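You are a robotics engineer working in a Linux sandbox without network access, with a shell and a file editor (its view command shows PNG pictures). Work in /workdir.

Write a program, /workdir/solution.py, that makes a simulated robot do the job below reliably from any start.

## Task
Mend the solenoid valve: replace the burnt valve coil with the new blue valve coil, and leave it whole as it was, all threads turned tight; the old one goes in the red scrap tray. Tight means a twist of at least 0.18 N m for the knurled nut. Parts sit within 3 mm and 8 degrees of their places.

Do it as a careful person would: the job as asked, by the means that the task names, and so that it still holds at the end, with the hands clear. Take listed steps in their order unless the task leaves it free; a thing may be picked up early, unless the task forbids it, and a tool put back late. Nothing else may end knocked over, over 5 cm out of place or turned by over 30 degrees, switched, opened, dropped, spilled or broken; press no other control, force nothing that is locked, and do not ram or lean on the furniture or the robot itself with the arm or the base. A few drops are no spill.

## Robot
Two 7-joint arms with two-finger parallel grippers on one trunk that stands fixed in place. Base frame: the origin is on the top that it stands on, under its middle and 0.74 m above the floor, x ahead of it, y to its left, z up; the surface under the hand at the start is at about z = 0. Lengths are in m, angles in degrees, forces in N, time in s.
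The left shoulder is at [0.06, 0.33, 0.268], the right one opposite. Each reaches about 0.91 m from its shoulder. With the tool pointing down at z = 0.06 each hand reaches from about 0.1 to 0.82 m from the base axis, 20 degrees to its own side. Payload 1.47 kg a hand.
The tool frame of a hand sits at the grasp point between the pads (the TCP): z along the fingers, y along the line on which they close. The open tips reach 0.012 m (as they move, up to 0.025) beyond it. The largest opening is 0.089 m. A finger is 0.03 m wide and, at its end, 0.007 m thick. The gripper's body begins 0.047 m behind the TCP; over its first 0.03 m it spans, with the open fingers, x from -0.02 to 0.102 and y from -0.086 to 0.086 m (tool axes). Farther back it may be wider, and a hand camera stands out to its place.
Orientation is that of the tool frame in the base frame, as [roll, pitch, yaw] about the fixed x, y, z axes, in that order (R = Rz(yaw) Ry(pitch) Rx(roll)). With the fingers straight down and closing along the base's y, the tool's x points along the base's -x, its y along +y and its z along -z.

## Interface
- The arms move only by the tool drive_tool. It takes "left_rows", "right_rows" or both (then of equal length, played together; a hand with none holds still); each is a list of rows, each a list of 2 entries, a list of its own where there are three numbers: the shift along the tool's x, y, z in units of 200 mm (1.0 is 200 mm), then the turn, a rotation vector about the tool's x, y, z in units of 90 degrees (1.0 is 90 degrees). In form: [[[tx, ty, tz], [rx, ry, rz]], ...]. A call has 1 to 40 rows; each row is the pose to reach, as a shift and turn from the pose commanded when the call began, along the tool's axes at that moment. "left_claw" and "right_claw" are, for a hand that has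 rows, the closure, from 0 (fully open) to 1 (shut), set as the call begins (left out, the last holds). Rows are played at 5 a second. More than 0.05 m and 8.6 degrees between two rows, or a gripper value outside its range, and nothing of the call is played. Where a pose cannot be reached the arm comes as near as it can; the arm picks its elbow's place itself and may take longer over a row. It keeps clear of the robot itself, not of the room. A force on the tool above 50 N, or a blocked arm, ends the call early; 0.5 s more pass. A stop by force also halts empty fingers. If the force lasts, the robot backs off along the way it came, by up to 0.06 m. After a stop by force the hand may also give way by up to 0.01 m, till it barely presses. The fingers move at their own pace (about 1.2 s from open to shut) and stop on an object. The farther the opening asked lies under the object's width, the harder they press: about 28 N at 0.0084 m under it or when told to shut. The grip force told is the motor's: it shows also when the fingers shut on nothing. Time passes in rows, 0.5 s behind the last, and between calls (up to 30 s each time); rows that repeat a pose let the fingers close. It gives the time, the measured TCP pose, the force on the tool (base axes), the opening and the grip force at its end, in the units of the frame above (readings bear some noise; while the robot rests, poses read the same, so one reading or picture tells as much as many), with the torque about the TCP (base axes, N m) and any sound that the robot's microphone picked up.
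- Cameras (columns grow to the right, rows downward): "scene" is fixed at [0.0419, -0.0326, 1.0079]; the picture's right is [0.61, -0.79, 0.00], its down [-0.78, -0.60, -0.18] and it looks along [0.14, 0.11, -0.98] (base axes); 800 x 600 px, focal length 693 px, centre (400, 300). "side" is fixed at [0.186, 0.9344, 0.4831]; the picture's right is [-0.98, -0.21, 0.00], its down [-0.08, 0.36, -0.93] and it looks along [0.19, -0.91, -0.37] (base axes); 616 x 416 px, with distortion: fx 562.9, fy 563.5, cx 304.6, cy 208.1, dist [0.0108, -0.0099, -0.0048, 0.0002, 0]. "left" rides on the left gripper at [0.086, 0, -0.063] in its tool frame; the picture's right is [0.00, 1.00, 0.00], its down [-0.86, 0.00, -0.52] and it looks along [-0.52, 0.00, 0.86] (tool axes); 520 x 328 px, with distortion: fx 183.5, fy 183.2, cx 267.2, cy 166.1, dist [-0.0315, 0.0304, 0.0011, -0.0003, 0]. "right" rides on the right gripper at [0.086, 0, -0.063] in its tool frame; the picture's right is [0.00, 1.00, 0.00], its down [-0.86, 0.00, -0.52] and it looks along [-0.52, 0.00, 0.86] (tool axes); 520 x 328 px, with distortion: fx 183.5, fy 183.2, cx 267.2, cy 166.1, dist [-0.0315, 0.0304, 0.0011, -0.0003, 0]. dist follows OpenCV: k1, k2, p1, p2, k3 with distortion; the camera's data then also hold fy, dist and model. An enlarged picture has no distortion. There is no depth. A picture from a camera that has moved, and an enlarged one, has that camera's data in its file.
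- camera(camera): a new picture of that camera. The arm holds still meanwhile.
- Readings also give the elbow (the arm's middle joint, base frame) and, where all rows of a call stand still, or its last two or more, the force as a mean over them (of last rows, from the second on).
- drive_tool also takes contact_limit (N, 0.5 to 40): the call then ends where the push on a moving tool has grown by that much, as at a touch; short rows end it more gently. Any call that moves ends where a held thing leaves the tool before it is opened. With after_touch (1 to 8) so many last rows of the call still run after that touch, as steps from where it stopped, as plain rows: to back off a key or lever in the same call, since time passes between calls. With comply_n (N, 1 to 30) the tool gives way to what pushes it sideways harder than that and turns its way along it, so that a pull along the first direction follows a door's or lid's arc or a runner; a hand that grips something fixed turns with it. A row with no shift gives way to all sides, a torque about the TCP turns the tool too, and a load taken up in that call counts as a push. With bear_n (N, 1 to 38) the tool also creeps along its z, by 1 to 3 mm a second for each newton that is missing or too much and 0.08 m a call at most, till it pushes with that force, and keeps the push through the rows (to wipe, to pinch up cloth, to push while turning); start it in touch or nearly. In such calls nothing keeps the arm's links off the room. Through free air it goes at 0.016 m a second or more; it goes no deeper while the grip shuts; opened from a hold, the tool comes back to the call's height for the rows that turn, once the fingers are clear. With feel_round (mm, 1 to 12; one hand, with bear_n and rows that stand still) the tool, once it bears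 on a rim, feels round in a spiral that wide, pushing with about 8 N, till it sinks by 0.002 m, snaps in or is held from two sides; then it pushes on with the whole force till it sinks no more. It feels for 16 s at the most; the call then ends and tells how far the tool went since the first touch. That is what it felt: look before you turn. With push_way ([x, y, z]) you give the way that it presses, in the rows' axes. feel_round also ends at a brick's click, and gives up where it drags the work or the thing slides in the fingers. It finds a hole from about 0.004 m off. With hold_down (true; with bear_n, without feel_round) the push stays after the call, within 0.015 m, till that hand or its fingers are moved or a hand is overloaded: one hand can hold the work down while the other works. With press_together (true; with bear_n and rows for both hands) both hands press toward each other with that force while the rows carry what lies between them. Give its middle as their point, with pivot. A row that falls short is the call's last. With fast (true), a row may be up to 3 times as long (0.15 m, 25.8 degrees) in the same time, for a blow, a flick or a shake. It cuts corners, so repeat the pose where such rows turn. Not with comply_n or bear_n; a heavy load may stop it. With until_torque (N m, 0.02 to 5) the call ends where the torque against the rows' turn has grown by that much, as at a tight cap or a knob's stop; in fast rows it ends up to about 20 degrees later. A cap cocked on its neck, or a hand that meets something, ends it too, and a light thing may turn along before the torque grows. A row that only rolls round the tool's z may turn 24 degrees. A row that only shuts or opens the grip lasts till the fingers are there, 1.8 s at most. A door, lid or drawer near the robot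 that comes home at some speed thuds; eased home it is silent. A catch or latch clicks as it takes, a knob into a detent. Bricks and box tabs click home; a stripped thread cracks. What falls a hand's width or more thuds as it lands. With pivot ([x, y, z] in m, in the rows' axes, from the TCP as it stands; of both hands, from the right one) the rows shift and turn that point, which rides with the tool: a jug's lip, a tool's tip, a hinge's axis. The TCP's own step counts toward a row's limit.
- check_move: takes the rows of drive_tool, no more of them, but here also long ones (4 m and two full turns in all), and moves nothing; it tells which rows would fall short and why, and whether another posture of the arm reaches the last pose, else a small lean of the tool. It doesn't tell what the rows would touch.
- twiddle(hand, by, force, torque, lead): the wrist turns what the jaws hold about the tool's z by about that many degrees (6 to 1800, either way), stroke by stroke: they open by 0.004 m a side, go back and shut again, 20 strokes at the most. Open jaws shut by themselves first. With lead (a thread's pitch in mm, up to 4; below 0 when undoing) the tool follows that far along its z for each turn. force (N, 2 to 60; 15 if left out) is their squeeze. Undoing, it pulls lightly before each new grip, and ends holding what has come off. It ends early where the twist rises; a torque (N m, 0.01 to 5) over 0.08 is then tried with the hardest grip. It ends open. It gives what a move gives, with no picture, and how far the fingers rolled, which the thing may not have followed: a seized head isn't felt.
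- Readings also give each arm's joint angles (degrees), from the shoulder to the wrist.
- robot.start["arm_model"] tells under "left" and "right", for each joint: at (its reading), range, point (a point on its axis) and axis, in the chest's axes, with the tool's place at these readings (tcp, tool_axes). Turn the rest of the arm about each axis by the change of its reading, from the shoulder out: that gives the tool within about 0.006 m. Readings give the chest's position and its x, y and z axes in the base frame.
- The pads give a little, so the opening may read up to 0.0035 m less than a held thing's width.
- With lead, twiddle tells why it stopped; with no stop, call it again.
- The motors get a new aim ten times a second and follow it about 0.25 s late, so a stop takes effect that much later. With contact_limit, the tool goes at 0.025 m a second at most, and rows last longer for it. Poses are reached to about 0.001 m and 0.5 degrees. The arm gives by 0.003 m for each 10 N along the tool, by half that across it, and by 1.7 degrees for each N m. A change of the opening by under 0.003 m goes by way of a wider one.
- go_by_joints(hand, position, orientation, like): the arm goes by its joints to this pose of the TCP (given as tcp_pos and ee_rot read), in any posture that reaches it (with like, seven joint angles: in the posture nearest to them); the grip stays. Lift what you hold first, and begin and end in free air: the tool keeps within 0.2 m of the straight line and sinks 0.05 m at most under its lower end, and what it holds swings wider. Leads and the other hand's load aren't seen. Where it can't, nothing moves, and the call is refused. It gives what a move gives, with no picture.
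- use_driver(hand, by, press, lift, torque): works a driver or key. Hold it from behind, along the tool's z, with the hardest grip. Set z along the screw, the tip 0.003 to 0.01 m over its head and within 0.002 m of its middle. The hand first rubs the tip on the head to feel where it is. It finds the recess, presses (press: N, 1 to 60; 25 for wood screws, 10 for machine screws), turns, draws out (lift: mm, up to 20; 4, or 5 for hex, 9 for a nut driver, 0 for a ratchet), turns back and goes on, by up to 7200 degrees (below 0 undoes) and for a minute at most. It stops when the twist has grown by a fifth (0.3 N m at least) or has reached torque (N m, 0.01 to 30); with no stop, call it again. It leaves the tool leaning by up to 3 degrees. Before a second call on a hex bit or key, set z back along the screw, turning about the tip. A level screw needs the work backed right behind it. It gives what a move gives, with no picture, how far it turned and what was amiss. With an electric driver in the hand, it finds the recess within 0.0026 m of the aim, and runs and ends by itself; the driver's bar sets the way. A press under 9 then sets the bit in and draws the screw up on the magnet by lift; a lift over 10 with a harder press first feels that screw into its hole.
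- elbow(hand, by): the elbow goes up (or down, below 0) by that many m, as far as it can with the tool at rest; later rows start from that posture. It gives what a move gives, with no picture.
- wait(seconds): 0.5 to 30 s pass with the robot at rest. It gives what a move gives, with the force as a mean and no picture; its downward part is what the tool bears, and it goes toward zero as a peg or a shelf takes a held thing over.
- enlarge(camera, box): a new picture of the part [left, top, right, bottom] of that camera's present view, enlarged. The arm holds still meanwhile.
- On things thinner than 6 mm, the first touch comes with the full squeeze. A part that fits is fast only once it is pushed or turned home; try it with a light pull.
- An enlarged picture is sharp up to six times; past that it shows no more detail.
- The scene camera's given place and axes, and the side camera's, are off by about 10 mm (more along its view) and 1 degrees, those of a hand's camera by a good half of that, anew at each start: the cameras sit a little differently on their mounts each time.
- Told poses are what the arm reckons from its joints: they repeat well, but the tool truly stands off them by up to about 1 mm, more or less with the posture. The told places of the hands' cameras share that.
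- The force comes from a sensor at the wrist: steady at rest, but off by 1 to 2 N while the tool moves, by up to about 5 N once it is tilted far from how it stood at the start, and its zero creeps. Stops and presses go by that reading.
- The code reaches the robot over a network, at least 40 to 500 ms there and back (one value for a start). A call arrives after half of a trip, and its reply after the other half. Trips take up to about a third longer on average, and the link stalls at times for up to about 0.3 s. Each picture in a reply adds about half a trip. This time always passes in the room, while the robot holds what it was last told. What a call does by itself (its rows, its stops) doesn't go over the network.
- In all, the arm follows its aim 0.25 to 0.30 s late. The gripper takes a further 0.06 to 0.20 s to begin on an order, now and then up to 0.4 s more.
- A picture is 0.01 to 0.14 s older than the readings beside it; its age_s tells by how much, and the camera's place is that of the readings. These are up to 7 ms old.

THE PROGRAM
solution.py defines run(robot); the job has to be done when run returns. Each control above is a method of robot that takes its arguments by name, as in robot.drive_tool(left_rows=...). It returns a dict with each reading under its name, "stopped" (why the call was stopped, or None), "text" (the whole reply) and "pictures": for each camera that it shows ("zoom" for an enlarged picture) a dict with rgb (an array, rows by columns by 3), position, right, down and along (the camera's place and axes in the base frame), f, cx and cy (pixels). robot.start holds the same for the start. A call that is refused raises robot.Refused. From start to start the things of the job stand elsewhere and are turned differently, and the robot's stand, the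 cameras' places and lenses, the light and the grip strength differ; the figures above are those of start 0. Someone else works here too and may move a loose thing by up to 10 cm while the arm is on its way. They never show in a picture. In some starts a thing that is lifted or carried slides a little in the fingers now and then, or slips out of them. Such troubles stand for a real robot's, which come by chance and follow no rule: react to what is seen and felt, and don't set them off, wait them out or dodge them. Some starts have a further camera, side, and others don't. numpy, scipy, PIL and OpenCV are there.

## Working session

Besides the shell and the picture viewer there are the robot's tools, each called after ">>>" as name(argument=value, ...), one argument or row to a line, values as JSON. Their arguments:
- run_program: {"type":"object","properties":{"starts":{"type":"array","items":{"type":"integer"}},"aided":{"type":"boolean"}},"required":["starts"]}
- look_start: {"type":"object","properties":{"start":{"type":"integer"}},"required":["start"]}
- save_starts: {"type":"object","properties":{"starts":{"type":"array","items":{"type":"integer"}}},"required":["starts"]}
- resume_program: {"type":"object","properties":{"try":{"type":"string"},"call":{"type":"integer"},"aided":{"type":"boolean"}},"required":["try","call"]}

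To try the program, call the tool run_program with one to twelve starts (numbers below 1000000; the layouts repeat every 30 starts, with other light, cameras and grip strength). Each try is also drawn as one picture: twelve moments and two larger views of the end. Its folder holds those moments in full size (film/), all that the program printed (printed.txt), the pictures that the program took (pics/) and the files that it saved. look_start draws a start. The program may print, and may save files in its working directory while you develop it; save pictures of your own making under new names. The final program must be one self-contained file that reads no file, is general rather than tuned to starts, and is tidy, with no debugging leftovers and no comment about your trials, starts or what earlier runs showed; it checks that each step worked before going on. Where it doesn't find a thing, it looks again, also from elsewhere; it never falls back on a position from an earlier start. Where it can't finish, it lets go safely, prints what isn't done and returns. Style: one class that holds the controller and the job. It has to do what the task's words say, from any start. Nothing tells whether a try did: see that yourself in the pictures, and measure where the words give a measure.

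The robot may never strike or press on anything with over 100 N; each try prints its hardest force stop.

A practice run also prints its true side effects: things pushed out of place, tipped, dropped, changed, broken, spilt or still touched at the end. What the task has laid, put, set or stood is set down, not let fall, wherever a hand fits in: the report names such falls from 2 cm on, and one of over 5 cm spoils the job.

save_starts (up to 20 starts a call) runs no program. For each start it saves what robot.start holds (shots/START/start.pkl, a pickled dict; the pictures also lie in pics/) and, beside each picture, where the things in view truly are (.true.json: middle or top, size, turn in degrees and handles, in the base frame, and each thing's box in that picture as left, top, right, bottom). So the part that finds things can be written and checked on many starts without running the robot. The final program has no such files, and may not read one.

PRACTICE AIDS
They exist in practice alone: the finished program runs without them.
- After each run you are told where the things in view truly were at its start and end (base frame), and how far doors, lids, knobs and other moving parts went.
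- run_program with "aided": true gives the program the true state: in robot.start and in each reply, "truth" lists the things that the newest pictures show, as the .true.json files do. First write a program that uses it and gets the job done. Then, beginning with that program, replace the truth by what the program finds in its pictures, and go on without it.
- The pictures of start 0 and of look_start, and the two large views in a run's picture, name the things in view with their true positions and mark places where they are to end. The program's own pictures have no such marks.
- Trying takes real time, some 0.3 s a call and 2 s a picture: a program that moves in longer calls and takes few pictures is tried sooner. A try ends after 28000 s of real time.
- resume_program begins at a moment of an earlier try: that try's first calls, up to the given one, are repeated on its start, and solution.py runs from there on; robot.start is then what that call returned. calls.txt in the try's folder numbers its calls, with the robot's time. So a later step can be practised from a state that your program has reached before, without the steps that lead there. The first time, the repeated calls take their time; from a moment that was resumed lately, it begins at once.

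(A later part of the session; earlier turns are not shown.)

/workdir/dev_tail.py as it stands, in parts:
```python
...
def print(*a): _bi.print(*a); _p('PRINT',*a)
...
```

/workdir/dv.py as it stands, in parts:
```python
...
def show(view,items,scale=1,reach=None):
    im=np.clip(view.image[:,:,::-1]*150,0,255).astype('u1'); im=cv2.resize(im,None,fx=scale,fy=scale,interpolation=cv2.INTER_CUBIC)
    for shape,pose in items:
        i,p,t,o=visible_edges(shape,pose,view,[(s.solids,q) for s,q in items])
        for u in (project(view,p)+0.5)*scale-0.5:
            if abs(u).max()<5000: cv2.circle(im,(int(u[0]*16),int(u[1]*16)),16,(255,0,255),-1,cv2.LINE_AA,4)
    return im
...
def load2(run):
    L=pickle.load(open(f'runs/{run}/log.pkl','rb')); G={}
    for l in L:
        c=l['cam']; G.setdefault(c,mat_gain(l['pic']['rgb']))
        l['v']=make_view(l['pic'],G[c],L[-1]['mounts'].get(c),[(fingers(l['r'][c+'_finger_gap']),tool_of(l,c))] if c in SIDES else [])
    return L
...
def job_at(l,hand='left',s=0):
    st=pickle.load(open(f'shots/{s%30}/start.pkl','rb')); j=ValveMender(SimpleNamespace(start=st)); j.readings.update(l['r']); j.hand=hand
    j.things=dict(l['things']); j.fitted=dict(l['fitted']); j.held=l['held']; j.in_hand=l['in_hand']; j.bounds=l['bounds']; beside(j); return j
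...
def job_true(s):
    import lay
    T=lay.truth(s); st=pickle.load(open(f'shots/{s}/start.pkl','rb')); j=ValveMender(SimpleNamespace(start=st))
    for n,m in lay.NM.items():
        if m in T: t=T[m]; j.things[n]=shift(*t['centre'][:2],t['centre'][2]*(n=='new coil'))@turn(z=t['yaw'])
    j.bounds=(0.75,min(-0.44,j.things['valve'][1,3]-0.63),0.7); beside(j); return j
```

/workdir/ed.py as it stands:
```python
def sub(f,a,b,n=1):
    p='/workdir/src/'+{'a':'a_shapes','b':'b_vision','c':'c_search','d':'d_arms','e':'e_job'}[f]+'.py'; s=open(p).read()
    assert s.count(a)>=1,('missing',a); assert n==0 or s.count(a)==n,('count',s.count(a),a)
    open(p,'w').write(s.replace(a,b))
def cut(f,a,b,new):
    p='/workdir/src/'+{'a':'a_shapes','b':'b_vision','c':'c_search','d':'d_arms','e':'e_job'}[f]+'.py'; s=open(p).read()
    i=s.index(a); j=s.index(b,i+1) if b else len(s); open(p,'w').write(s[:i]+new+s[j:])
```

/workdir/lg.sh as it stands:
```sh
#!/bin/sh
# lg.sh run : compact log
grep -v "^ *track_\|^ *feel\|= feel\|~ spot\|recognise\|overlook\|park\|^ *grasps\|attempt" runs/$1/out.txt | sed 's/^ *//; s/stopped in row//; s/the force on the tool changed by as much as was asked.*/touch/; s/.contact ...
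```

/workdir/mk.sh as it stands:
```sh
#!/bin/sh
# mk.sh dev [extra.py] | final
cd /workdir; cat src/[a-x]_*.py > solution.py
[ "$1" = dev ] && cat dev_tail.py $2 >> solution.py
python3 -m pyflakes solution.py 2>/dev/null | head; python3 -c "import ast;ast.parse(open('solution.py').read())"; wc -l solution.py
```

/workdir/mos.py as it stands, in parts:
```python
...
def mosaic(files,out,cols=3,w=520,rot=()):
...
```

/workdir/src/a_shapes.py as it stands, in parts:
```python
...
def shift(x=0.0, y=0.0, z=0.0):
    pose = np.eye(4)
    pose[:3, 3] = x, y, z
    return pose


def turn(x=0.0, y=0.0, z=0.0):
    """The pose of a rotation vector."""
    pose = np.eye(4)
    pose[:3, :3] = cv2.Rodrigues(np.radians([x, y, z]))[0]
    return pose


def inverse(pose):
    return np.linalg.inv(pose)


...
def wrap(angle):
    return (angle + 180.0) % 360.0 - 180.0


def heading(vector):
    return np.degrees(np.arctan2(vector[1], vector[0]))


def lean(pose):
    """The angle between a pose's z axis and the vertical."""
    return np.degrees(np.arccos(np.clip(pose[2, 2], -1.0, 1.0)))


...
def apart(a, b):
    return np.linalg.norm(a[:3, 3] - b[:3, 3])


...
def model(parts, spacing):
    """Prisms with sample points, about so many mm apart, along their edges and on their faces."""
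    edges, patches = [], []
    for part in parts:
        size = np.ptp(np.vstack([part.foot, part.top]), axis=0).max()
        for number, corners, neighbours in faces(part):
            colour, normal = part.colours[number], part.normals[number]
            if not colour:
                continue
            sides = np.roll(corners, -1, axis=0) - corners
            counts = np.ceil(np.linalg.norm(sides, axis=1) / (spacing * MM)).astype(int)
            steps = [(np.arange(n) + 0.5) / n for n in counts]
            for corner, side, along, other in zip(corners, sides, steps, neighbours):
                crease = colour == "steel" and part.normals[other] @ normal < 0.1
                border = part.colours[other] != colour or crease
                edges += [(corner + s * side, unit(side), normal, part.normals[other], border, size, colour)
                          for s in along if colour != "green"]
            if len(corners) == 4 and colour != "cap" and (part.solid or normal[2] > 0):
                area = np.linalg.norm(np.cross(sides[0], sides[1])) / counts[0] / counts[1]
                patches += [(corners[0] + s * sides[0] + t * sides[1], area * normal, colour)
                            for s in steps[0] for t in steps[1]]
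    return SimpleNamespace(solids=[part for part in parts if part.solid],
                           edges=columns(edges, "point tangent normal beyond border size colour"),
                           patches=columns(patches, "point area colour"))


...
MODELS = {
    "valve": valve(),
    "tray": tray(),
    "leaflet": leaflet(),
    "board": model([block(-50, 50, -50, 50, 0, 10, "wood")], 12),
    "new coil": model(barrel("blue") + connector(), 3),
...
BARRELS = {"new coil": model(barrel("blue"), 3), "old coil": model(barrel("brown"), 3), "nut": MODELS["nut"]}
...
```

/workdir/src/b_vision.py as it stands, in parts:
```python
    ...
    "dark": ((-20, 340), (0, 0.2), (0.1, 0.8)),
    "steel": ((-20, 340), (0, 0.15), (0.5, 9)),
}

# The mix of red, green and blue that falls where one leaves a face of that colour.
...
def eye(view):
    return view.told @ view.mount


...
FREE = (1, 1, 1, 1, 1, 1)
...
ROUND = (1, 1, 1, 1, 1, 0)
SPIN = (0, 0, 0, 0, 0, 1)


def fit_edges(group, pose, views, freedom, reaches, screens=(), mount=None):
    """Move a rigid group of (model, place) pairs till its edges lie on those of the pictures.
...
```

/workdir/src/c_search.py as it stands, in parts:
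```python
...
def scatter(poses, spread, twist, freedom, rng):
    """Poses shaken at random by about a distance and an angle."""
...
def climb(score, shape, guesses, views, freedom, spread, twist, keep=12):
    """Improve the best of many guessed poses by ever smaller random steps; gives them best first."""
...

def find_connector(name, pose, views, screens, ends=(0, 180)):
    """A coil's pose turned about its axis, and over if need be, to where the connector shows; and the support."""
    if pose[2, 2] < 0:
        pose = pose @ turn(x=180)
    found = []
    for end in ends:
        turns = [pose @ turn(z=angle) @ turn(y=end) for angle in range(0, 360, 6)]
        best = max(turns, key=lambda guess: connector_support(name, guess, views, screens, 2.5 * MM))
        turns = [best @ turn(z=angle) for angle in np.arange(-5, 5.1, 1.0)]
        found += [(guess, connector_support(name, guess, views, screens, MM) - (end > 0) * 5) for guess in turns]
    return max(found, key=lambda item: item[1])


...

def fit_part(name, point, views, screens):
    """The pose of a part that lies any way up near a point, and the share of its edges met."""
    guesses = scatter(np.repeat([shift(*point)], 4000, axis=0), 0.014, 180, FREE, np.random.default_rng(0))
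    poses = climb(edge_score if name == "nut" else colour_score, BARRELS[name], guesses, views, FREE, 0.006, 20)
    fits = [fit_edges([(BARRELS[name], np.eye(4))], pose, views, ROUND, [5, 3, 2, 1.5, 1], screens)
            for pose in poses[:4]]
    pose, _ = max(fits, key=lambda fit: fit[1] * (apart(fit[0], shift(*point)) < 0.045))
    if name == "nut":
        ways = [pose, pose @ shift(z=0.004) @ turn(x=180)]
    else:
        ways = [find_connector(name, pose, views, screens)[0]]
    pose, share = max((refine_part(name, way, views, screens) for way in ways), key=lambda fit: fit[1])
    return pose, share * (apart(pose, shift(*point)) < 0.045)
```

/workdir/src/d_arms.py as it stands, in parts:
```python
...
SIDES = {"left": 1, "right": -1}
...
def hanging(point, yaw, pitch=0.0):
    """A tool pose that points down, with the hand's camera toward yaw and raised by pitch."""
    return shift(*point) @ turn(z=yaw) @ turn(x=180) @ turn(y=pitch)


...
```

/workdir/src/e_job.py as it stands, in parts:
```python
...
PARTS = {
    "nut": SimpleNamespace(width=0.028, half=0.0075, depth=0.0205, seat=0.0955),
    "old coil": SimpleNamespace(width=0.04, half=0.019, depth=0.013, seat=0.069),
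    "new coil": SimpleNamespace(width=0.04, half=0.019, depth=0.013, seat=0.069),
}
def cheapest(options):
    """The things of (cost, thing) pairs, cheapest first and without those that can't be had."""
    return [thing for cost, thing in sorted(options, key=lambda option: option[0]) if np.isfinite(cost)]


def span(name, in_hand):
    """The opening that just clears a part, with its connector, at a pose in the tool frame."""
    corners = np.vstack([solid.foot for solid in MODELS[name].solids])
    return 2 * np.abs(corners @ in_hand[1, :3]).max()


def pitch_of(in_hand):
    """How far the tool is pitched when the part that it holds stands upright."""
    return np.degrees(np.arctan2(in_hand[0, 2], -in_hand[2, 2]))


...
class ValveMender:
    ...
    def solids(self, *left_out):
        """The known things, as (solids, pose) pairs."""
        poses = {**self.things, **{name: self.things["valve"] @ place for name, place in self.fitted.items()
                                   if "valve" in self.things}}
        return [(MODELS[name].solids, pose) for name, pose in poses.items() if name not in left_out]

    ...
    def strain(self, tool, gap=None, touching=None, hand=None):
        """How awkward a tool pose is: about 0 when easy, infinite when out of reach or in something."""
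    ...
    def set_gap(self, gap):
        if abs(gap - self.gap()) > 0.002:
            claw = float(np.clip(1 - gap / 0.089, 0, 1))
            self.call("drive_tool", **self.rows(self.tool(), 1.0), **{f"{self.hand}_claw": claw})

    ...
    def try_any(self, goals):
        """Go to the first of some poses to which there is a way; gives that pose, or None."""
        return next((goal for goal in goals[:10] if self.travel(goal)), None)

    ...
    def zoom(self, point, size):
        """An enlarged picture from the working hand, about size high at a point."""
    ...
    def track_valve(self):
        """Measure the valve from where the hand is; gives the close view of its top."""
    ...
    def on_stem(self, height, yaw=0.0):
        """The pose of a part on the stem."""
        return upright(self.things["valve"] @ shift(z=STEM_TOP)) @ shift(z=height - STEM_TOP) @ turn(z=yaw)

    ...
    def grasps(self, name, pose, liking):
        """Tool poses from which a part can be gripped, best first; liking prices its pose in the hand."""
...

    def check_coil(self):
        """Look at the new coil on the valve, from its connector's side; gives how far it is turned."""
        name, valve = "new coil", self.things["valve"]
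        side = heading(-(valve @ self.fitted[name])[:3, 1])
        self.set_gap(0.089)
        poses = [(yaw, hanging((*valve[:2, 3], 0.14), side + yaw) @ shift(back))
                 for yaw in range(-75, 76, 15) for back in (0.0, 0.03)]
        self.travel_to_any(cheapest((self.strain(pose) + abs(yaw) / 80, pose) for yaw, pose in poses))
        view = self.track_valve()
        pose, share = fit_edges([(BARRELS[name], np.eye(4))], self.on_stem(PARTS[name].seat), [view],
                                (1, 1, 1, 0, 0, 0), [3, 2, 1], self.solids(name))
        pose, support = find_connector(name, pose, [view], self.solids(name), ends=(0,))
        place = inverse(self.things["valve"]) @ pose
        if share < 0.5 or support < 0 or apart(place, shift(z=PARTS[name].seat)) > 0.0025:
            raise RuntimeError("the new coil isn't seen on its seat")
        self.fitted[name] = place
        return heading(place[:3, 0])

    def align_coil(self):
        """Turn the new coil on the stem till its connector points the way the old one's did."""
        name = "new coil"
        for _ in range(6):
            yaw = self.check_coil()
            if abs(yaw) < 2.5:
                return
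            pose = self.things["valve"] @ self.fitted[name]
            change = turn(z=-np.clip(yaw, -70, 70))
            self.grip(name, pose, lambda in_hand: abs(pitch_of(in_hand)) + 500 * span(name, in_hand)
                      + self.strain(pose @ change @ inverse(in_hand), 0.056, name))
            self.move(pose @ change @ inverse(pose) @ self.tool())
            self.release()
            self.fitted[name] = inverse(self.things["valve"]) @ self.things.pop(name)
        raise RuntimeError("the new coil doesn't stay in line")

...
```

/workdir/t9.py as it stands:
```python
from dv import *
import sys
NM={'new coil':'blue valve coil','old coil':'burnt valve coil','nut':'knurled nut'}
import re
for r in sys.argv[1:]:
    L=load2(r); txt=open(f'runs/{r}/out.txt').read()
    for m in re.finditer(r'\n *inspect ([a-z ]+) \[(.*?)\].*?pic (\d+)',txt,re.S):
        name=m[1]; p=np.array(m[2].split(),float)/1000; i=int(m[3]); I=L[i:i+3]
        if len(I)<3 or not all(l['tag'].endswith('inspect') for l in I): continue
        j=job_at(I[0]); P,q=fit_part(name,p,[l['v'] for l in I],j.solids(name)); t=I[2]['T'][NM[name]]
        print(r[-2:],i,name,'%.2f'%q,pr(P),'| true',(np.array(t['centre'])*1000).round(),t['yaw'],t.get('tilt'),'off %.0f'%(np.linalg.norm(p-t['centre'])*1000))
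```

View /workdir/pics/m.png

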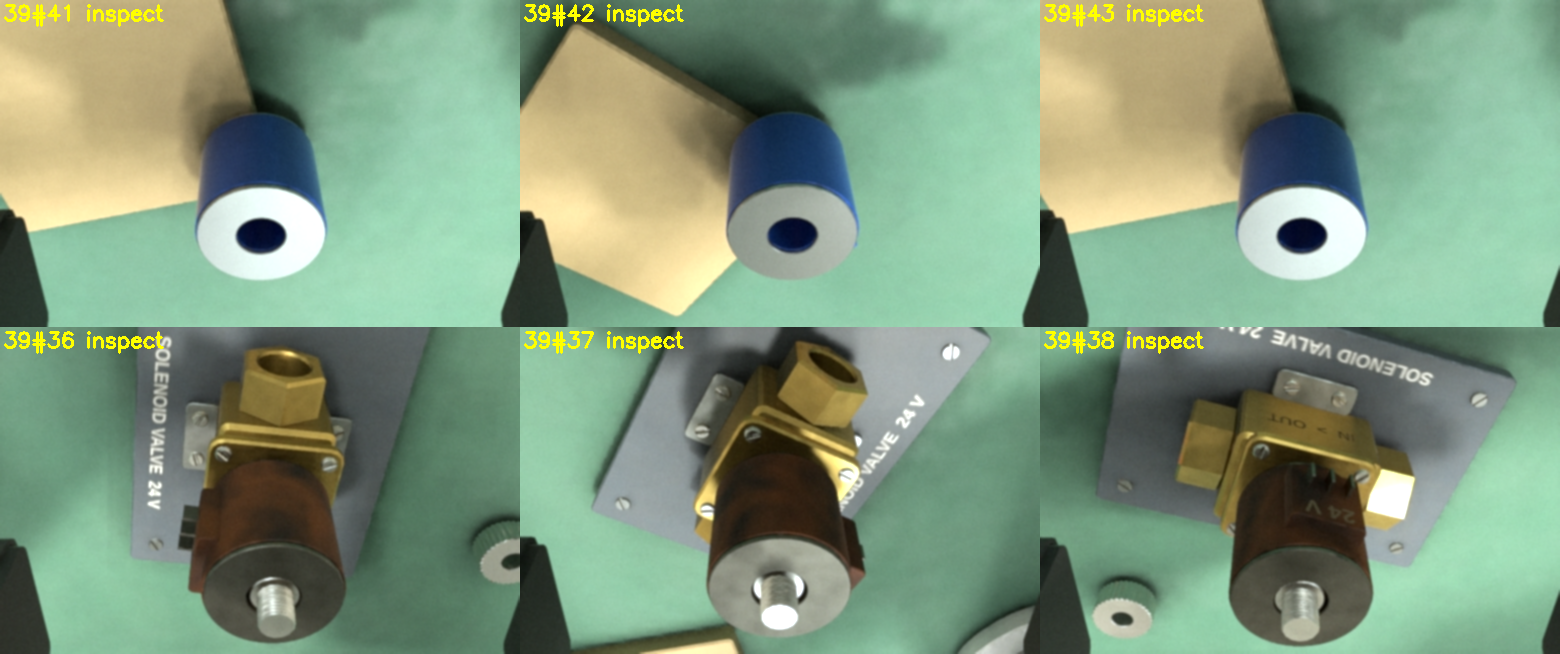

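```bash
cd /workdir && python3 - <<'E'
from ed import *
sub('a','''            if len(corners) == 4 and colour != "cap" and (part.solid or normal[2] > 0):
''','''            if colour == "cap":
                middle = corners.mean(axis=0)
                patches += [(0.7 * corner + 0.3 * middle, np.cross(corner - middle, side) / 2, colour)
                            for corner, side in zip(corners, sides) if len(corners) > 4]
            elif len(corners) == 4 and (part.solid or normal[2] > 0):
''')
sub('b','''    "steel": ((-20, 340), (0, 0.15), (0.5, 9)),
''','''    "steel": ((-20, 340), (0, 0.15), (0.5, 9)),
    "cap": ((-20, 340), (0, 0.16), (0.2, 9)),
''')
cut('c','def fit_part','    pose, _ = max(fits','''def fit_part(name, point, views, screens):
    """The pose of a part that lies any way up near a point, and the share of its edges met."""
    score, fits = edge_score if name == "nut" else colour_score, []
    for freedom, count, keep in ((FREE, 4000, 4), (SHIFTS, 1000, 1)):
        guesses = scatter(np.repeat([shift(*point)], count, axis=0), 0.014, 180, freedom, np.random.default_rng(0))
        fits += [fit_edges([(BARRELS[name], np.eye(4))], pose, views, ROUND, [5, 3, 2, 1.5, 1], screens)
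                 for pose in climb(score, BARRELS[name], guesses, views, freedom, 0.006, 20)[:keep]]
''')
sub('b','''SPIN = (0, 0, 0, 0, 0, 1)
''','''SPIN = (0, 0, 0, 0, 0, 1)
SHIFTS = (1, 1, 1, 0, 0, 0)
''')
E
python3 t9.py 011_start30 011_start39 > /tmp/a.txt & python3 t9.py 011_start31 011_start58 > /tmp/b.txt; wait; cat /tmp/a.txt /tmp/b.txt | tr -s ' ' | grep coil
cat > t10.py <<'E'
from dv import *
for r in ['010_start27']+[f'011_start{s}' for s in(30,31,33,39,48,58)]:
    L=load2(r); I=[i for i,l in enumerate(L) if 'check_coil' in l['tag']][1::2]; o=r
    for i in I[:3]:
        l=L[i]; j=job_at(l); name='new coil'; v=l['v']
        pose,share=fit_edges([(BARRELS[name],np.eye(4))],j.on_stem(0.069),[v],SHIFTS,[3,2,1],j.solids(name))
        a=find_connector(name,pose,[v],j.solids(name),ends=(0,)); b=find_connector(name,pose,[v],j.solids(name),ends=(180,))
        o+=' | %.2f up %.0f dn %.0f yawerr %.1f'%(share,a[1],b[1],wrap(heading(a[0][:3,0])-l['T']['blue valve coil']['yaw']))
    print(o)
E
python3 t10.py
```

```text
30 34 new coil 0.90 [309.46 312.38 20.19] yaw 43.6 lean 89.9 | true [311. 310. 18.] 108.0 90 off 9
30 38 new coil 0.95 [340.07 175.9 19.45] yaw 138.1 lean 0.1 | true [343. 180. 19.] 138.0 0 off 5
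30 42 new coil 0.00 [356.66 90.05 51.93] yaw -105.2 lean 12.8 | true [392. 76. 19.] -92.0 180 off 112
30 46 new coil 0.96 [387.72 75.11 20.25] yaw -100.6 lean 180.0 | true [392. 76. 19.] -92.0 180 off 35
30 50 new coil 0.84 [330.89 182.37 20.46] yaw 62.9 lean 89.8 | true [335. 183. 18.] -5.0 90 off 13
30 54 new coil 0.96 [343.22 175.83 19.51] yaw 35.9 lean 0.2 | true [346. 174. 19.] 36.0 0 off 8
39 33 old coil 0.00 [228.14 238.02 16.38] yaw 61.1 lean 35.7 | true [240. 198. 69.] -110.0 0 off 50
39 36 old coil 0.75 [244.11 196.97 69.45] yaw -109.5 lean 0.3 | true [240. 198. 69.] -110.0 0 off 25
39 41 new coil 0.99 [209.85 399.99 29.7 ] yaw 163.6 lean 0.2 | true [209. 403. 29.] -175.0 0 off 12
39 45 new coil 0.96 [380.47 -42.9 19.98] yaw -173.4 lean 0.2 | true [380. -40. 19.] -173.0 0 off 6
31 45 new coil 0.96 [230.91 295.55 20.04] yaw -84.5 lean 0.2 | true [227. 295. 19.] -84.0 0 off 2
31 49 new coil 0.00 [298.98 306.21 80.52] yaw 74.9 lean 37.2 | true [309. 330. 19.] -83.0 0 off 86
31 53 new coil 0.96 [312.33 330.87 19.96] yaw -82.6 lean 0.2 | true [309. 330. 19.] -83.0 0 off 35
31 56 new coil 0.96 [312.73 330.42 20.27] yaw -83.0 lean 0.1 | true [309. 330. 19.] -83.0 0 off 4
58 35 new coil 0.93 [299.04 238.96 27.49] yaw -60.3 lean 58.5 | true [297. 239. 24.] -64.0 58 off 13
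010_start27 | 1.00 up 30 dn 31 yawerr 0.3 | 1.00 up 16 dn 23 yawerr 0.4 | 1.00 up 15 dn 22 yawerr 0.3
011_start30 | 0.95 up 54 dn 32 yawerr -0.4 | 0.96 up 52 dn 27 yawerr -0.1
011_start31 | 0.93 up 69 dn 16 yawerr -0.0 | 0.91 up 62 dn 41 yawerr -0.1 | 0.90 up 63 dn 40 yawerr 0.1
011_start33 | 0.96 up 17 dn 20 yawerr -13.5 | 0.96 up 44 dn 31 yawerr 0.4 | 0.96 up 44 dn 29 yawerr 1.3
011_start39 | 0.87 up 71 dn 26 yawerr -0.2 | 0.95 up 58 dn 43 yawerr 0.0 | 0.91 up 69 dn 32 yawerr 0.1
011_start48 | 0.95 up 46 dn 24 yawerr -0.2 | 0.96 up 46 dn 25 yawerr -0.6
011_start58 | 0.95 up 45 dn 19 yawerr 0.9 | 0.95 up 48 dn 26 yawerr 0.8 | 0.98 up 44 dn 27 yawerr -0.3
```

```bash
cd /workdir && cat > t11.py <<'E'
from dv import *
ims=[];ov=[]
for r,k in (('010_start27',1),('011_start33',0),('011_start31',0)):
    L=load2(r); i=[i for i,l in enumerate(L) if 'check_coil' in l['tag']][1::2][k]
    l=L[i]; j=job_at(l); name='new coil'; v=l['v']
    pose,share=fit_edges([(BARRELS[name],np.eye(4))],j.on_stem(0.069),[v],SHIFTS,[3,2,1],j.solids(name))
    P=shift(*pose[:3,3])@turn(z=l['T']['blue valve coil']['yaw'])
    ims.append(show(v,[],2)[60:500,260:780]); ov.append(show(v,[(MODELS[name],P)],2)[60:500,260:780])
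mos.mosaic(ims+ov,'pics/m.png',3,520)
E
python3 t11.py
```

```text
(no output)
```

View /workdir/pics/m.png

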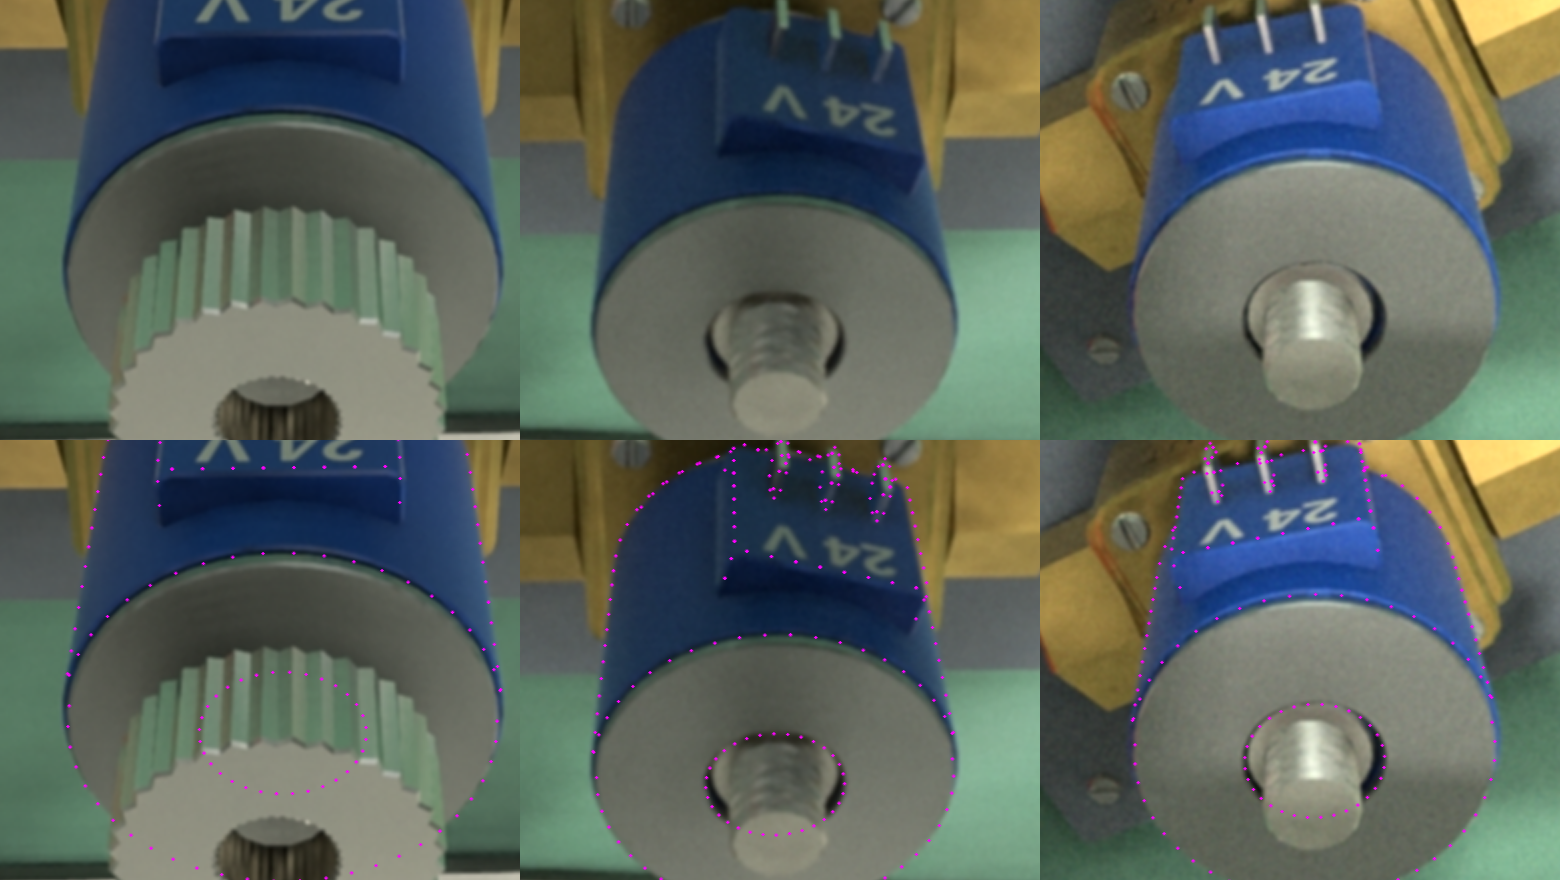

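```bash
cd /workdir && python3 - <<'E'
from ed import *
sub('c','for angle in np.arange(-5, 5.1, 1.0)]','for angle in range(-20, 21)]')
sub('c','def find_connector(name, pose, views, screens, ends=(0, 180)):','def find_connector(name, pose, views, screens):')
sub('c','    for end in ends:','    for end in (0, 180):')
cut('e','    def check_coil','    def align_coil','''    def check_coil(self):
        """Look at the new coil on the valve, from its connector's side; gives how far it is turned."""
        name, seat = "new coil", PARTS["new coil"].seat
        self.set_gap(0.089)
        side = heading(-(self.things["valve"] @ self.fitted[name])[:3, 1])
        for round_by in (0, 120, -120):
            poses = [(yaw, hanging(self.on_stem(0.14)[:3, 3], side + round_by + yaw) @ shift(back))
                     for yaw in range(-75, 76, 15) for back in (0.02, 0.0)]
            if self.try_any(cheapest((self.strain(pose) + abs(yaw) / 80, pose) for yaw, pose in poses)) is None:
                continue
            self.track_valve()
            pose, screens = self.on_stem(seat), self.solids(name)
            views = [self.zoom(pose[:3, 3], 0.075)]
            pose, share = fit_edges([(BARRELS[name], np.eye(4))], pose, views, SHIFTS, [3, 2, 1], screens)
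            pose, support = find_connector(name, pose, views, screens)
            if share < 0.6 or apart(pose, self.on_stem(seat)) > 0.0025 or (support > 15 and lean(pose) > 90):
                break
            if support > 15:
                self.fitted[name] = inverse(self.things["valve"]) @ pose
                return heading(self.fitted[name][:3, 0])
        if "nut" not in self.fitted:
            self.things[name] = self.things["valve"] @ self.fitted.pop(name)
        raise RuntimeError("the new coil isn't seen upright on its seat")

''')
E
sed -i 's/,ends=(0,)); b=find_connector(name,pose,\[v\],j.solids(name),ends=(180,))/); b=(0,lean(a[0]))/' t10.py; python3 t10.py
cat > t12.py <<'E'
from dv import *
for s in(1,2,8,9,12,17,18):
    j=job_true(s); P=j.things['new coil']@shift(y=0.0035); o=f'{s} {P[:3,3]*1000}'
    for h in SIDES:
        j.hand=h; t=time.time()
        c=min(j.strain(hanging((*P[:2,3],0.08),y,p),0.04)+p/30 for y in range(0,360,45) for p in(0,30))
        G=j.grasps('new coil',P,lambda i:60*(span('new coil',i)-0.04)); o+=f' {h} cost {c:.1f} n {len(G)}'
        if G: o+=' strain %.1f pitch %.0f'%(j.strain(G[0],0.054,'new coil'),pitch_of(inverse(G[0])@P))
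    print(o,'%.1fs'%(time.time()-t))
E
python3 t12.py
```

```text
010_start27 | 1.00 up 31 dn 180 yawerr -179.7 | 1.00 up 23 dn 180 yawerr -179.6 | 1.00 up 22 dn 180 yawerr -179.7
011_start30 | 0.95 up 54 dn 0 yawerr -0.4 | 0.96 up 52 dn 0 yawerr -0.1
011_start31 | 0.93 up 69 dn 0 yawerr -0.0 | 0.91 up 62 dn 0 yawerr -0.1 | 0.90 up 63 dn 0 yawerr 0.1
011_start33 | 0.96 up 37 dn 0 yawerr 0.5 | 0.96 up 44 dn 0 yawerr 0.4 | 0.96 up 44 dn 0 yawerr 1.3
011_start39 | 0.87 up 71 dn 0 yawerr -0.2 | 0.95 up 58 dn 0 yawerr 0.0 | 0.91 up 69 dn 0 yawerr 0.1
011_start48 | 0.95 up 46 dn 0 yawerr -0.2 | 0.96 up 46 dn 0 yawerr -0.6
011_start58 | 0.95 up 45 dn 0 yawerr 0.9 | 0.95 up 48 dn 0 yawerr 0.8 | 0.98 up 44 dn 0 yawerr -0.3
1 [230.48 295.37  19.  ] left cost 1.2 n 46 strain 0.1 pitch -28 right cost 0.7 n 79 strain 0.1 pitch 20 0.9s
2 [220.21 334.41  24.  ] left cost 1.2 n 37 strain 0.2 pitch -28 right cost 1.1 n 63 strain 0.1 pitch 20 1.1s
8 [245.64 277.7   24.  ] left cost 1.1 n 49 strain 0.0 pitch -28 right cost 0.1 n 89 strain 0.0 pitch 20 1.0s
9 [209.31 399.51  29.  ] left cost 1.2 n 39 strain 0.1 pitch -28 right cost 1.1 n 11 strain 0.1 pitch 40 1.5s
12 [216.63 265.48  29.  ] left cost 1.2 n 44 strain 0.1 pitch -28 right cost 1.0 n 86 strain 0.0 pitch 20 0.9s
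17 [207.61 217.55  19.  ] left cost 1.2 n 40 strain 0.2 pitch 20 right cost 1.1 n 88 strain 0.0 pitch 20 0.8s
18 [110.12 223.5   19.  ] left cost 2.0 n 12 strain 0.4 pitch -28 right cost 2.7 n 14 strain 0.7 pitch -28 0.8s
```

```bash
cd /workdir && ./mk.sh dev
```

```text
1578 solution.py
```

>>> run_program(
  starts=[56,39,32,30,33,78],
  aided=true,
)

```text
start 56: the program ran to its end; ended at 794 s after 308 calls; force stops 0; side effects: none; picture: runs/012_start56/film.png
truly, at the start (base frame, m): solenoid valve middle [0.174, -0.198, 0.049], turned -30.0 degrees; blue valve coil middle [0.306, 0.13, 0.024], turned 71.0 degrees; knurled nut middle [0.174, -0.198, 0.095], turned -30.0 degrees; burnt valve coil middle [0.173, -0.202, 0.069], turned -30.0 degrees; red scrap tray top [0.358, -0.4, 0.004], turned 86.0 degrees; spares board middle [0.334, 0.059, 0.005], turned -94.0 degrees; valve leaflet middle [0.595, -0.216, 0.133], turned -91.0 degrees; red scrap tray middle [0.358, -0.4, 0.015], turned -94.0 degrees
truly, at the end (base frame, m): solenoid valve middle [0.175, -0.199, 0.049], turned -30.0 degrees; blue valve coil middle [0.316, -0.239, 0.019], turned -62.0 degrees; knurled nut middle [0.22, -0.079, 0.008], turned 84.0 degrees; burnt valve coil middle [0.361, -0.404, 0.023], turned -1.0 degrees; red scrap tray top [0.358, -0.4, 0.004], turned 86.0 degrees; red scrap tray middle [0.358, -0.4, 0.015], turned -94.0 degrees; valve leaflet middle [0.595, -0.216, 0.133], turned -91.0 degrees
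fit_new_coil: there is no way to where the hand is needed
fit_new_coil: there is no way to where the hand is needed
fit_new_coil: there is no way to where the hand is needed
fit_new_coil: there is no way to where the hand is needed
fit_new_coil: there is no way to where the hand is needed
fit_new_coil: there is no way to where the hand is needed
fit_new_coil: there is no way to where the hand is needed
fit_new_coil: the new coil isn't in the fingers
fit_new_coil: there is no way to where the hand is needed
Not done: fitting the blue coil, tightening the nut, taking the hands clear.

start 39: the program ran to its end; ended at 821 s after 310 calls; force stops 0; side effects: none; picture: runs/012_start39/film.png
truly, at the start (base frame, m): solenoid valve middle [0.244, 0.196, 0.049], turned -107.0 degrees; blue valve coil middle [0.209, 0.403, 0.029], turned -175.0 degrees; knurled nut middle [0.244, 0.196, 0.095], turned -107.0 degrees; burnt valve coil middle [0.24, 0.197, 0.069], turned -107.0 degrees; red scrap tray top [0.225, -0.053, 0.004], turned 107.0 degrees; valve leaflet middle [0.508, 0.246, 0.133], turned -92.0 degrees; spares board middle [0.267, 0.387, 0.005], turned -66.0 degrees; red scrap tray middle [0.225, -0.053, 0.015], turned -73.0 degrees
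truly, at the end (base frame, m): solenoid valve middle [0.245, 0.171, 0.049], turned -108.0 degrees; blue valve coil middle [0.242, 0.172, 0.069], turned -108.0 degrees; knurled nut middle [0.245, 0.171, 0.095], turned -131.0 degrees; burnt valve coil middle [0.223, -0.049, 0.023], turned -146.0 degrees; red scrap tray top [0.225, -0.054, 0.004], turned 107.0 degrees; spares board middle [0.267, 0.385, 0.005], turned -66.0 degrees; valve leaflet middle [0.508, 0.246, 0.133], turned -92.0 degrees; red scrap tray middle [0.225, -0.054, 0.015], turned -73.0 degrees
scrap_old_coil: the old coil didn't come to rest where it should
scrap_old_coil: the old coil didn't come to rest where it should
scrap_old_coil: the old coil didn't come to rest where it should
scrap_old_coil: the old coil didn't come to rest where it should
scrap_old_coil: the old coil didn't come to rest where it should
scrap_old_coil: the old coil didn't come to rest where it should
scrap_old_coil: the old coil isn't in the fingers
fit_new_coil: the new coil isn't in the fingers
fit_new_coil: the valve has been moved
The valve is mended.

start 32: the program ran to its end; ended at 556 s after 180 calls; force stops 0; side effects: none; picture: runs/012_start32/film.png
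truly, at the start (base frame, m): solenoid valve middle [0.191, 0.162, 0.049], turned -101.0 degrees; blue valve coil middle [0.221, 0.331, 0.024], turned 13.0 degrees; knurled nut middle [0.191, 0.162, 0.095], turned -101.0 degrees; burnt valve coil middle [0.188, 0.163, 0.069], turned -101.0 degrees; red scrap tray top [0.175, -0.06, 0.004], turned 76.0 degrees; valve leaflet middle [0.463, 0.313, 0.133], turned -84.0 degrees; spares board middle [0.195, 0.392, 0.005], turned -80.0 degrees; red scrap tray middle [0.175, -0.06, 0.015], turned -104.0 degrees
truly, at the end (base frame, m): solenoid valve middle [0.192, 0.165, 0.049], turned -101.0 degrees; blue valve coil middle [0.188, 0.166, 0.069], turned -102.0 degrees; knurled nut middle [0.192, 0.165, 0.095], turned 90.0 degrees; burnt valve coil middle [0.173, -0.06, 0.023], turned -59.0 degrees; red scrap tray top [0.175, -0.06, 0.004], turned 76.0 degrees; valve leaflet middle [0.463, 0.313, 0.133], turned -84.0 degrees; spares board middle [0.195, 0.392, 0.005], turned -80.0 degrees
The valve is mended.

start 30: the program ran to its end; ended at 599 s after 207 calls; force stops 0; side effects: none; picture: runs/012_start30/film.png
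truly, at the start (base frame, m): solenoid valve middle [0.186, 0.078, 0.049], turned -105.0 degrees; blue valve coil middle [0.311, 0.31, 0.018], turned 108.0 degrees; knurled nut middle [0.186, 0.078, 0.095], turned -105.0 degrees; burnt valve coil middle [0.182, 0.079, 0.069], turned -105.0 degrees; red scrap tray top [0.241, -0.117, 0.004], turned 95.0 degrees; valve leaflet middle [0.539, 0.079, 0.133], turned -82.0 degrees; spares board middle [0.233, 0.286, 0.005], turned -74.0 degrees; red scrap tray middle [0.241, -0.117, 0.015], turned -85.0 degrees
truly, at the end (base frame, m): solenoid valve middle [0.186, 0.078, 0.049], turned -105.0 degrees; blue valve coil middle [0.183, 0.079, 0.069], turned -105.0 degrees; knurled nut middle [0.186, 0.078, 0.095], turned -92.0 degrees; burnt valve coil middle [0.236, -0.117, 0.023], turned -120.0 degrees; red scrap tray top [0.241, -0.117, 0.004], turned 95.0 degrees; spares board middle [0.233, 0.286, 0.005], turned -74.0 degrees
The valve is mended.

start 33: the program ran to its end; ended at 680 s after 253 calls; force stops 0; side effects: none; picture: runs/012_start33/film.png
truly, at the start (base frame, m): solenoid valve middle [0.389, 0.174, 0.049], turned -82.0 degrees; blue valve coil middle [0.385, 0.451, 0.019], turned 75.0 degrees; knurled nut middle [0.389, 0.174, 0.095], turned -82.0 degrees; burnt valve coil middle [0.385, 0.173, 0.069], turned -82.0 degrees; red scrap tray top [0.344, -0.053, 0.004], turned 111.0 degrees; red scrap tray middle [0.344, -0.053, 0.015], turned -69.0 degrees; valve leaflet middle [0.588, 0.204, 0.133], turned -86.0 degrees; spares board middle [0.302, 0.423, 0.005], turned -99.0 degrees
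truly, at the end (base frame, m): solenoid valve middle [0.389, 0.174, 0.049], turned -82.0 degrees; blue valve coil middle [0.385, 0.174, 0.069], turned -82.0 degrees; knurled nut middle [0.389, 0.174, 0.095], turned -67.0 degrees; burnt valve coil middle [0.345, -0.054, 0.023], turned -90.0 degrees; red scrap tray top [0.344, -0.053, 0.004], turned 111.0 degrees; spares board middle [0.302, 0.423, 0.005], turned -99.0 degrees; red scrap tray middle [0.344, -0.053, 0.015], turned -69.0 degrees; valve leaflet middle [0.597, 0.204, 0.133], turned -87.0 degrees
fit_new_coil: the new coil isn't in the fingers
fit_new_coil: the new coil isn't in the fingers
fit_nut: the nut isn't in the fingers
The valve is mended.

start 78: the program ran to its end; ended at 616 s after 208 calls; force stops 0; side effects: none; picture: runs/012_start78/film.png
truly, at the start (base frame, m): solenoid valve middle [0.229, 0.134, 0.049], turned -79.0 degrees; blue valve coil middle [0.11, 0.22, 0.019], turned -2.0 degrees; knurled nut middle [0.229, 0.134, 0.095], turned -79.0 degrees; burnt valve coil middle [0.226, 0.134, 0.069], turned -79.0 degrees; red scrap tray top [0.265, -0.112, 0.004], turned 104.0 degrees; valve leaflet middle [0.501, 0.114, 0.133], turned -89.0 degrees; spares board middle [0.213, 0.302, 0.005], turned -107.0 degrees; red scrap tray middle [0.265, -0.112, 0.015], turned -76.0 degrees
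truly, at the end (base frame, m): solenoid valve middle [0.229, 0.134, 0.049], turned -79.0 degrees; blue valve coil middle [0.226, 0.134, 0.069], turned -79.0 degrees; knurled nut middle [0.229, 0.134, 0.095], turned 27.0 degrees; burnt valve coil middle [0.257, -0.117, 0.023], turned -89.0 degrees; red scrap tray top [0.265, -0.112, 0.004], turned 104.0 degrees; spares board middle [0.213, 0.302, 0.005], turned -107.0 degrees; red scrap tray middle [0.265, -0.112, 0.015], turned -76.0 degrees
The valve is mended.
```

```bash
cd /workdir; grep -A9 "^ *lower" runs/012_start39/out.txt | sed -n '12,42p' | sed 's/^ *//' | cut -c1-170; echo ------; ./lg.sh 012_start39 | grep -B22 -A3 "valve has been moved" | cut -c1-150; ./lg.sh 012_start39 | grep "fe valve" | sed 's/.*TRUE//' | cut -c1-22 | uniq -c
```

```text
lower <229.2 -52.1 34.9 y-60.0 l28.3v>
feel <229.2 -52.1 40.9 y-60.0 l28.3v> 0.005
> drive l {'contact_limit': 3.0} t280 <229.3 -52.0 59.8 y-60.0 l28.3v> F [0.2, 0.3, 1.4] Tz 0.04 g40.0 STOP stopped in row 5 (left hand): the force on the tool changed by
> drive l {'contact_limit': 3.0} t281 <229.2 -51.8 59.8 y-60.1 l28.3v> F [-0.4, 0.4, 0.6] Tz 0.03 g40.0 STOP stopped in row 2 (left hand): the force on the tool changed b
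= feel 0.01893 
PRINT scrap_old_coil: the old coil didn't come to rest where it should
> wait l {'seconds': 1.0} t283 <229.3 -51.8 59.8 y-60.0 l28.3v> F [-0.4, 0.2, 0.3] Tz 0.02 g40.0 q [63, 26, 2, 111, 1, 72, 4]
retreat
> drive l  t287 <229.1 -51.3 150.2 y-60.0 l28.2v> F [0.0, 0.1, -1.1] Tz 0.02 g40.0
scrap_old_coil
--
lower <382.8 -48.2 31.0 y-60.0 l28.0v>
feel <382.8 -48.2 37.0 y-60.0 l28.0v> 0.005
> drive l {'contact_limit': 3.0} t291 <382.7 -48.7 55.9 y-60.1 l27.8v> F [-0.3, 0.1, 0.7] Tz 0.03 g40.0 STOP stopped in row 5 (left hand): the force on the tool changed b
> drive l {'contact_limit': 3.0} t292 <382.7 -48.6 55.9 y-60.1 l27.8v> F [-0.2, 0.5, 1.3] Tz 0.04 g40.0 STOP stopped in row 2 (left hand): the force on the tool changed b
= feel 0.01895 
PRINT scrap_old_coil: the old coil didn't come to rest where it should
> wait l {'seconds': 1.0} t294 <382.7 -48.7 55.9 y-60.1 l27.8v> F [-0.2, 0.7, 1.1] Tz 0.03 g40.0 q [50, 40, 1, 89, -5, 79, -6]
retreat
> drive l  t298 <383.2 -48.3 149.7 y-60.1 l27.8v> F [-0.1, 0.1, -0.8] Tz 0.02 g40.0
scrap_old_coil
--
lower <382.8 -48.2 31.0 y-60.0 l28.0v>
feel <382.8 -48.2 37.0 y-60.0 l28.0v> 0.005
> drive l {'contact_limit': 3.0} t301 <383.2 -48.5 55.8 y-60.0 l28.0v> F [-0.2, 0.5, 1.0] Tz 0.03 g40.0 STOP stopped in row 5 (left hand): the force on the tool changed b
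> drive l {'contact_limit': 3.0} t302 <383.2 -48.4 55.8 y-60.0 l28.1v> F [-0.5, 0.6, 1.4] Tz 0.02 g40.0 STOP stopped in row 2 (left hand): the force on the tool changed b
= feel 0.01885 
PRINT scrap_old_coil: the old coil didn't come to rest where it should
> wait l {'seconds': 1.0} t304 <383.2 -48.5 55.8 y-60.0 l28.1v> F [-0.4, 0.5, 1.2] Tz 0.02 g40.0 q [50, 40, 2, 88, -6, 80, -6]
retreat
> drive l  t308 <382.5 -48.1 150.3 y-60.0 l28.0v> F [-0.1, 0.4, -0.9] Tz 0.03 g40.0
------
grip new coil <335.0 38.4 19.4 y100.0 l0.1> .
= grasps (<335.0 38.3 32.4 y-170.0 l0.1v>,<335.0 38.3 32.4 y-170.0 l0.1v>,<335.0 38.3 32.4 y-155.0 l0.1v>,..107) 
> go_by l  t515 <334.9 38.0 82.1 y-169.7 l0.3v> g88.9 q [32, 2, 14, 142, -1, 37, -122]
> l {c0.4} t517 <334.9 38.0 82.1 y-170.2 l0.3v> g54.1
recheck new coil <335.0 38.4 19.4 y100.0 l0.1>
~ fe new coil (<335.0 38.5 19.4 y100.0 l0.1>,1) TRUE [339, 38, 19] y100 t0 #54
= recheck <335.0 38.5 19.4 y100.0 l0.1> 
> l {6.0} t520 <335.3 39.0 33.1 y-169.8 l0.1v> g54.1
> l {c1.0} t521 <335.4 39.0 33.1 y-169.8 l0.2v> g40.0
= grip None in_hand <0.4 -0.5 13.7 y90.2 l0.1v> pitch -0.1
lift
> l  t523 <335.4 38.4 62.8 y-169.8 l0.2v> g40.0
slide_on 0.069
hold_over_stem
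> go_by l  t527 <242.9 197.5 148.7 y-16.9 l0.1v> g40.0 q [35, -48, 1, 169, 0, 60, 19]
~ refine_part new coil (<243.6 197.7 134.6 y-107.1 l0.4>,0.8929) TRUE [240, 198, 135] y-107 t0 #55
= track_held None in_hand <0.6 -0.3 14.1 y90.2 l0.4v> pitch 0.3
~ fe valve (<251.7 195.6 -0.8 y-107.8 l0.1>,0.3184) TRUE [245, 170, 49] y-108 t0 #56 #57
~ fe valve (<251.4 194.7 -0.8 y-107.9 l0.1>,0.2496) TRUE [245, 170, 49] y-108 t0
retreat
seek_valve
seek valve
PRINT fit_new_coil: the valve has been moved #58
> wait l {'seconds': 1.0} t530 <243.1 197.4 148.8 y-17.0 l0.1v> g40.0 q [35, -48, 1, 169, 0, 60, 19]
retreat
fit_new_coil
     20  [244, 196, 49] y-107 
     24  [245, 170, 49] y-108 
      4  [245, 171, 49] y-108 
```

```bash
cd /workdir && ./lg.sh 012_start39 | sed -n '/^grip old coil/,/^lower/p' | head -18 | cut -c1-140; ./lg.sh 012_start39 | grep -n "isn't in the" -B2 | cut -c1-170;  python3 - <<'E'
from dv import *
L=load2('012_start39'); p=None
for i,l in enumerate(L):
    c=[(l['T'][n]['centre'],l['T'][n].get('tilt')) for n in('solenoid valve','burnt valve coil') if n in l['T']]
    if c!=p and i<58: print(i,l['tag'].split('/')[-2:],c)
    p=c
E
```

```text
grip old coil <243.3 197.3 68.2 y-107.2 l0.0> .
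= grasps (<249.1 195.4 79.7 y-17.2 l28.0v>,<243.3 197.3 81.2 y-17.2 l0.0v>,<243.3 197.3 81.2 y-17.2 l0.0v>,..105) 
> go_by l  t266 <272.3 188.6 124.3 y-17.1 l27.9v> g88.9 q [30, -10, -1, 145, 6, 72, 9]
> l {c0.4} t267 <271.9 188.7 123.5 y-17.2 l27.8v> g53.6
recheck old coil <243.3 197.3 68.2 y-107.2 l0.0>
~ fe old coil (<241.0 197.6 68.2 y-107.2 l0.0>,0.9111) TRUE [240, 197, 69] y-107 t0 #31
= recheck <241.0 197.6 68.2 y-107.2 l0.0> 
> l {6.0} t271 <246.9 195.4 80.0 y-17.2 l28.3v> g53.6
> l {c1.0} t272 <246.8 195.5 79.9 y-17.2 l28.3v> g40.0
= grip None in_hand <0.1 -0.4 13.4 y90.0 l28.3v> pitch -28.3
lift
> l  t276 <246.2 195.3 143.3 y-17.2 l28.3v> g40.0
hold_over_tray
set_down ([226.4 -46.5   4. ]) -28.3
> go_by l  t278 <229.0 -52.6 74.7 y-60.1 l28.3v> g40.0 q [63, 24, 2, 110, 2, 74, 4]
= set_down <229.2 -52.1 34.9 y-60.0 l28.3v> 
~ fe tray (<224.0 -50.1 0.0 y-163.3 l0.0>,0.94) TRUE [225, -53, 15] y-73 t0 #32
= hold_over_tray <229.2 -52.1 34.9 y-60.0 l28.3v> 
215-retreat
216-> l  t335 <382.6 -47.9 92.5 y-60.0 l28.0v> g0.0 STOP  8: the held thing left the tool; the commanded pose is now the measured one
217:PRINT scrap_old_coil: the old coil isn't in the fingers
--
292-set_down ([200.   77.4   0. ],[380.  -42.6   0. ],[400.  -42.6   0. ],..6) -27.63
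293-> go_by l  t421 <211.0 405.2 360.5 y80.2 l27.7v> g0.0 q [-51, -42, 1, 130, 15, 115, 34] STOP stopped: the held thing left the tool; the commanded pose is now the meas
294:PRINT fit_new_coil: the new coil isn't in the fingers
0 ['survey'] [([0.244, 0.196, 0.049], 0), ([0.24, 0.197, 0.069], 0)]
32 ['scrap_old_coil', 'hold_over_tray'] [([0.245, 0.17, 0.049], 0), ([0.224, -0.044, 0.048], 31)]
33 ['find', 'inspect'] [([0.245, 0.17, 0.049], 0), ([0.37, -0.023, 0.019], 0)]
37 ['scrap_old_coil', 'hold_over_tray'] [([0.245, 0.17, 0.049], 0), ([0.224, -0.049, 0.062], 1)]
38 ['scrap_old_coil', 'recheck'] [([0.245, 0.17, 0.049], 0), ([0.223, -0.049, 0.023], 0)]
```

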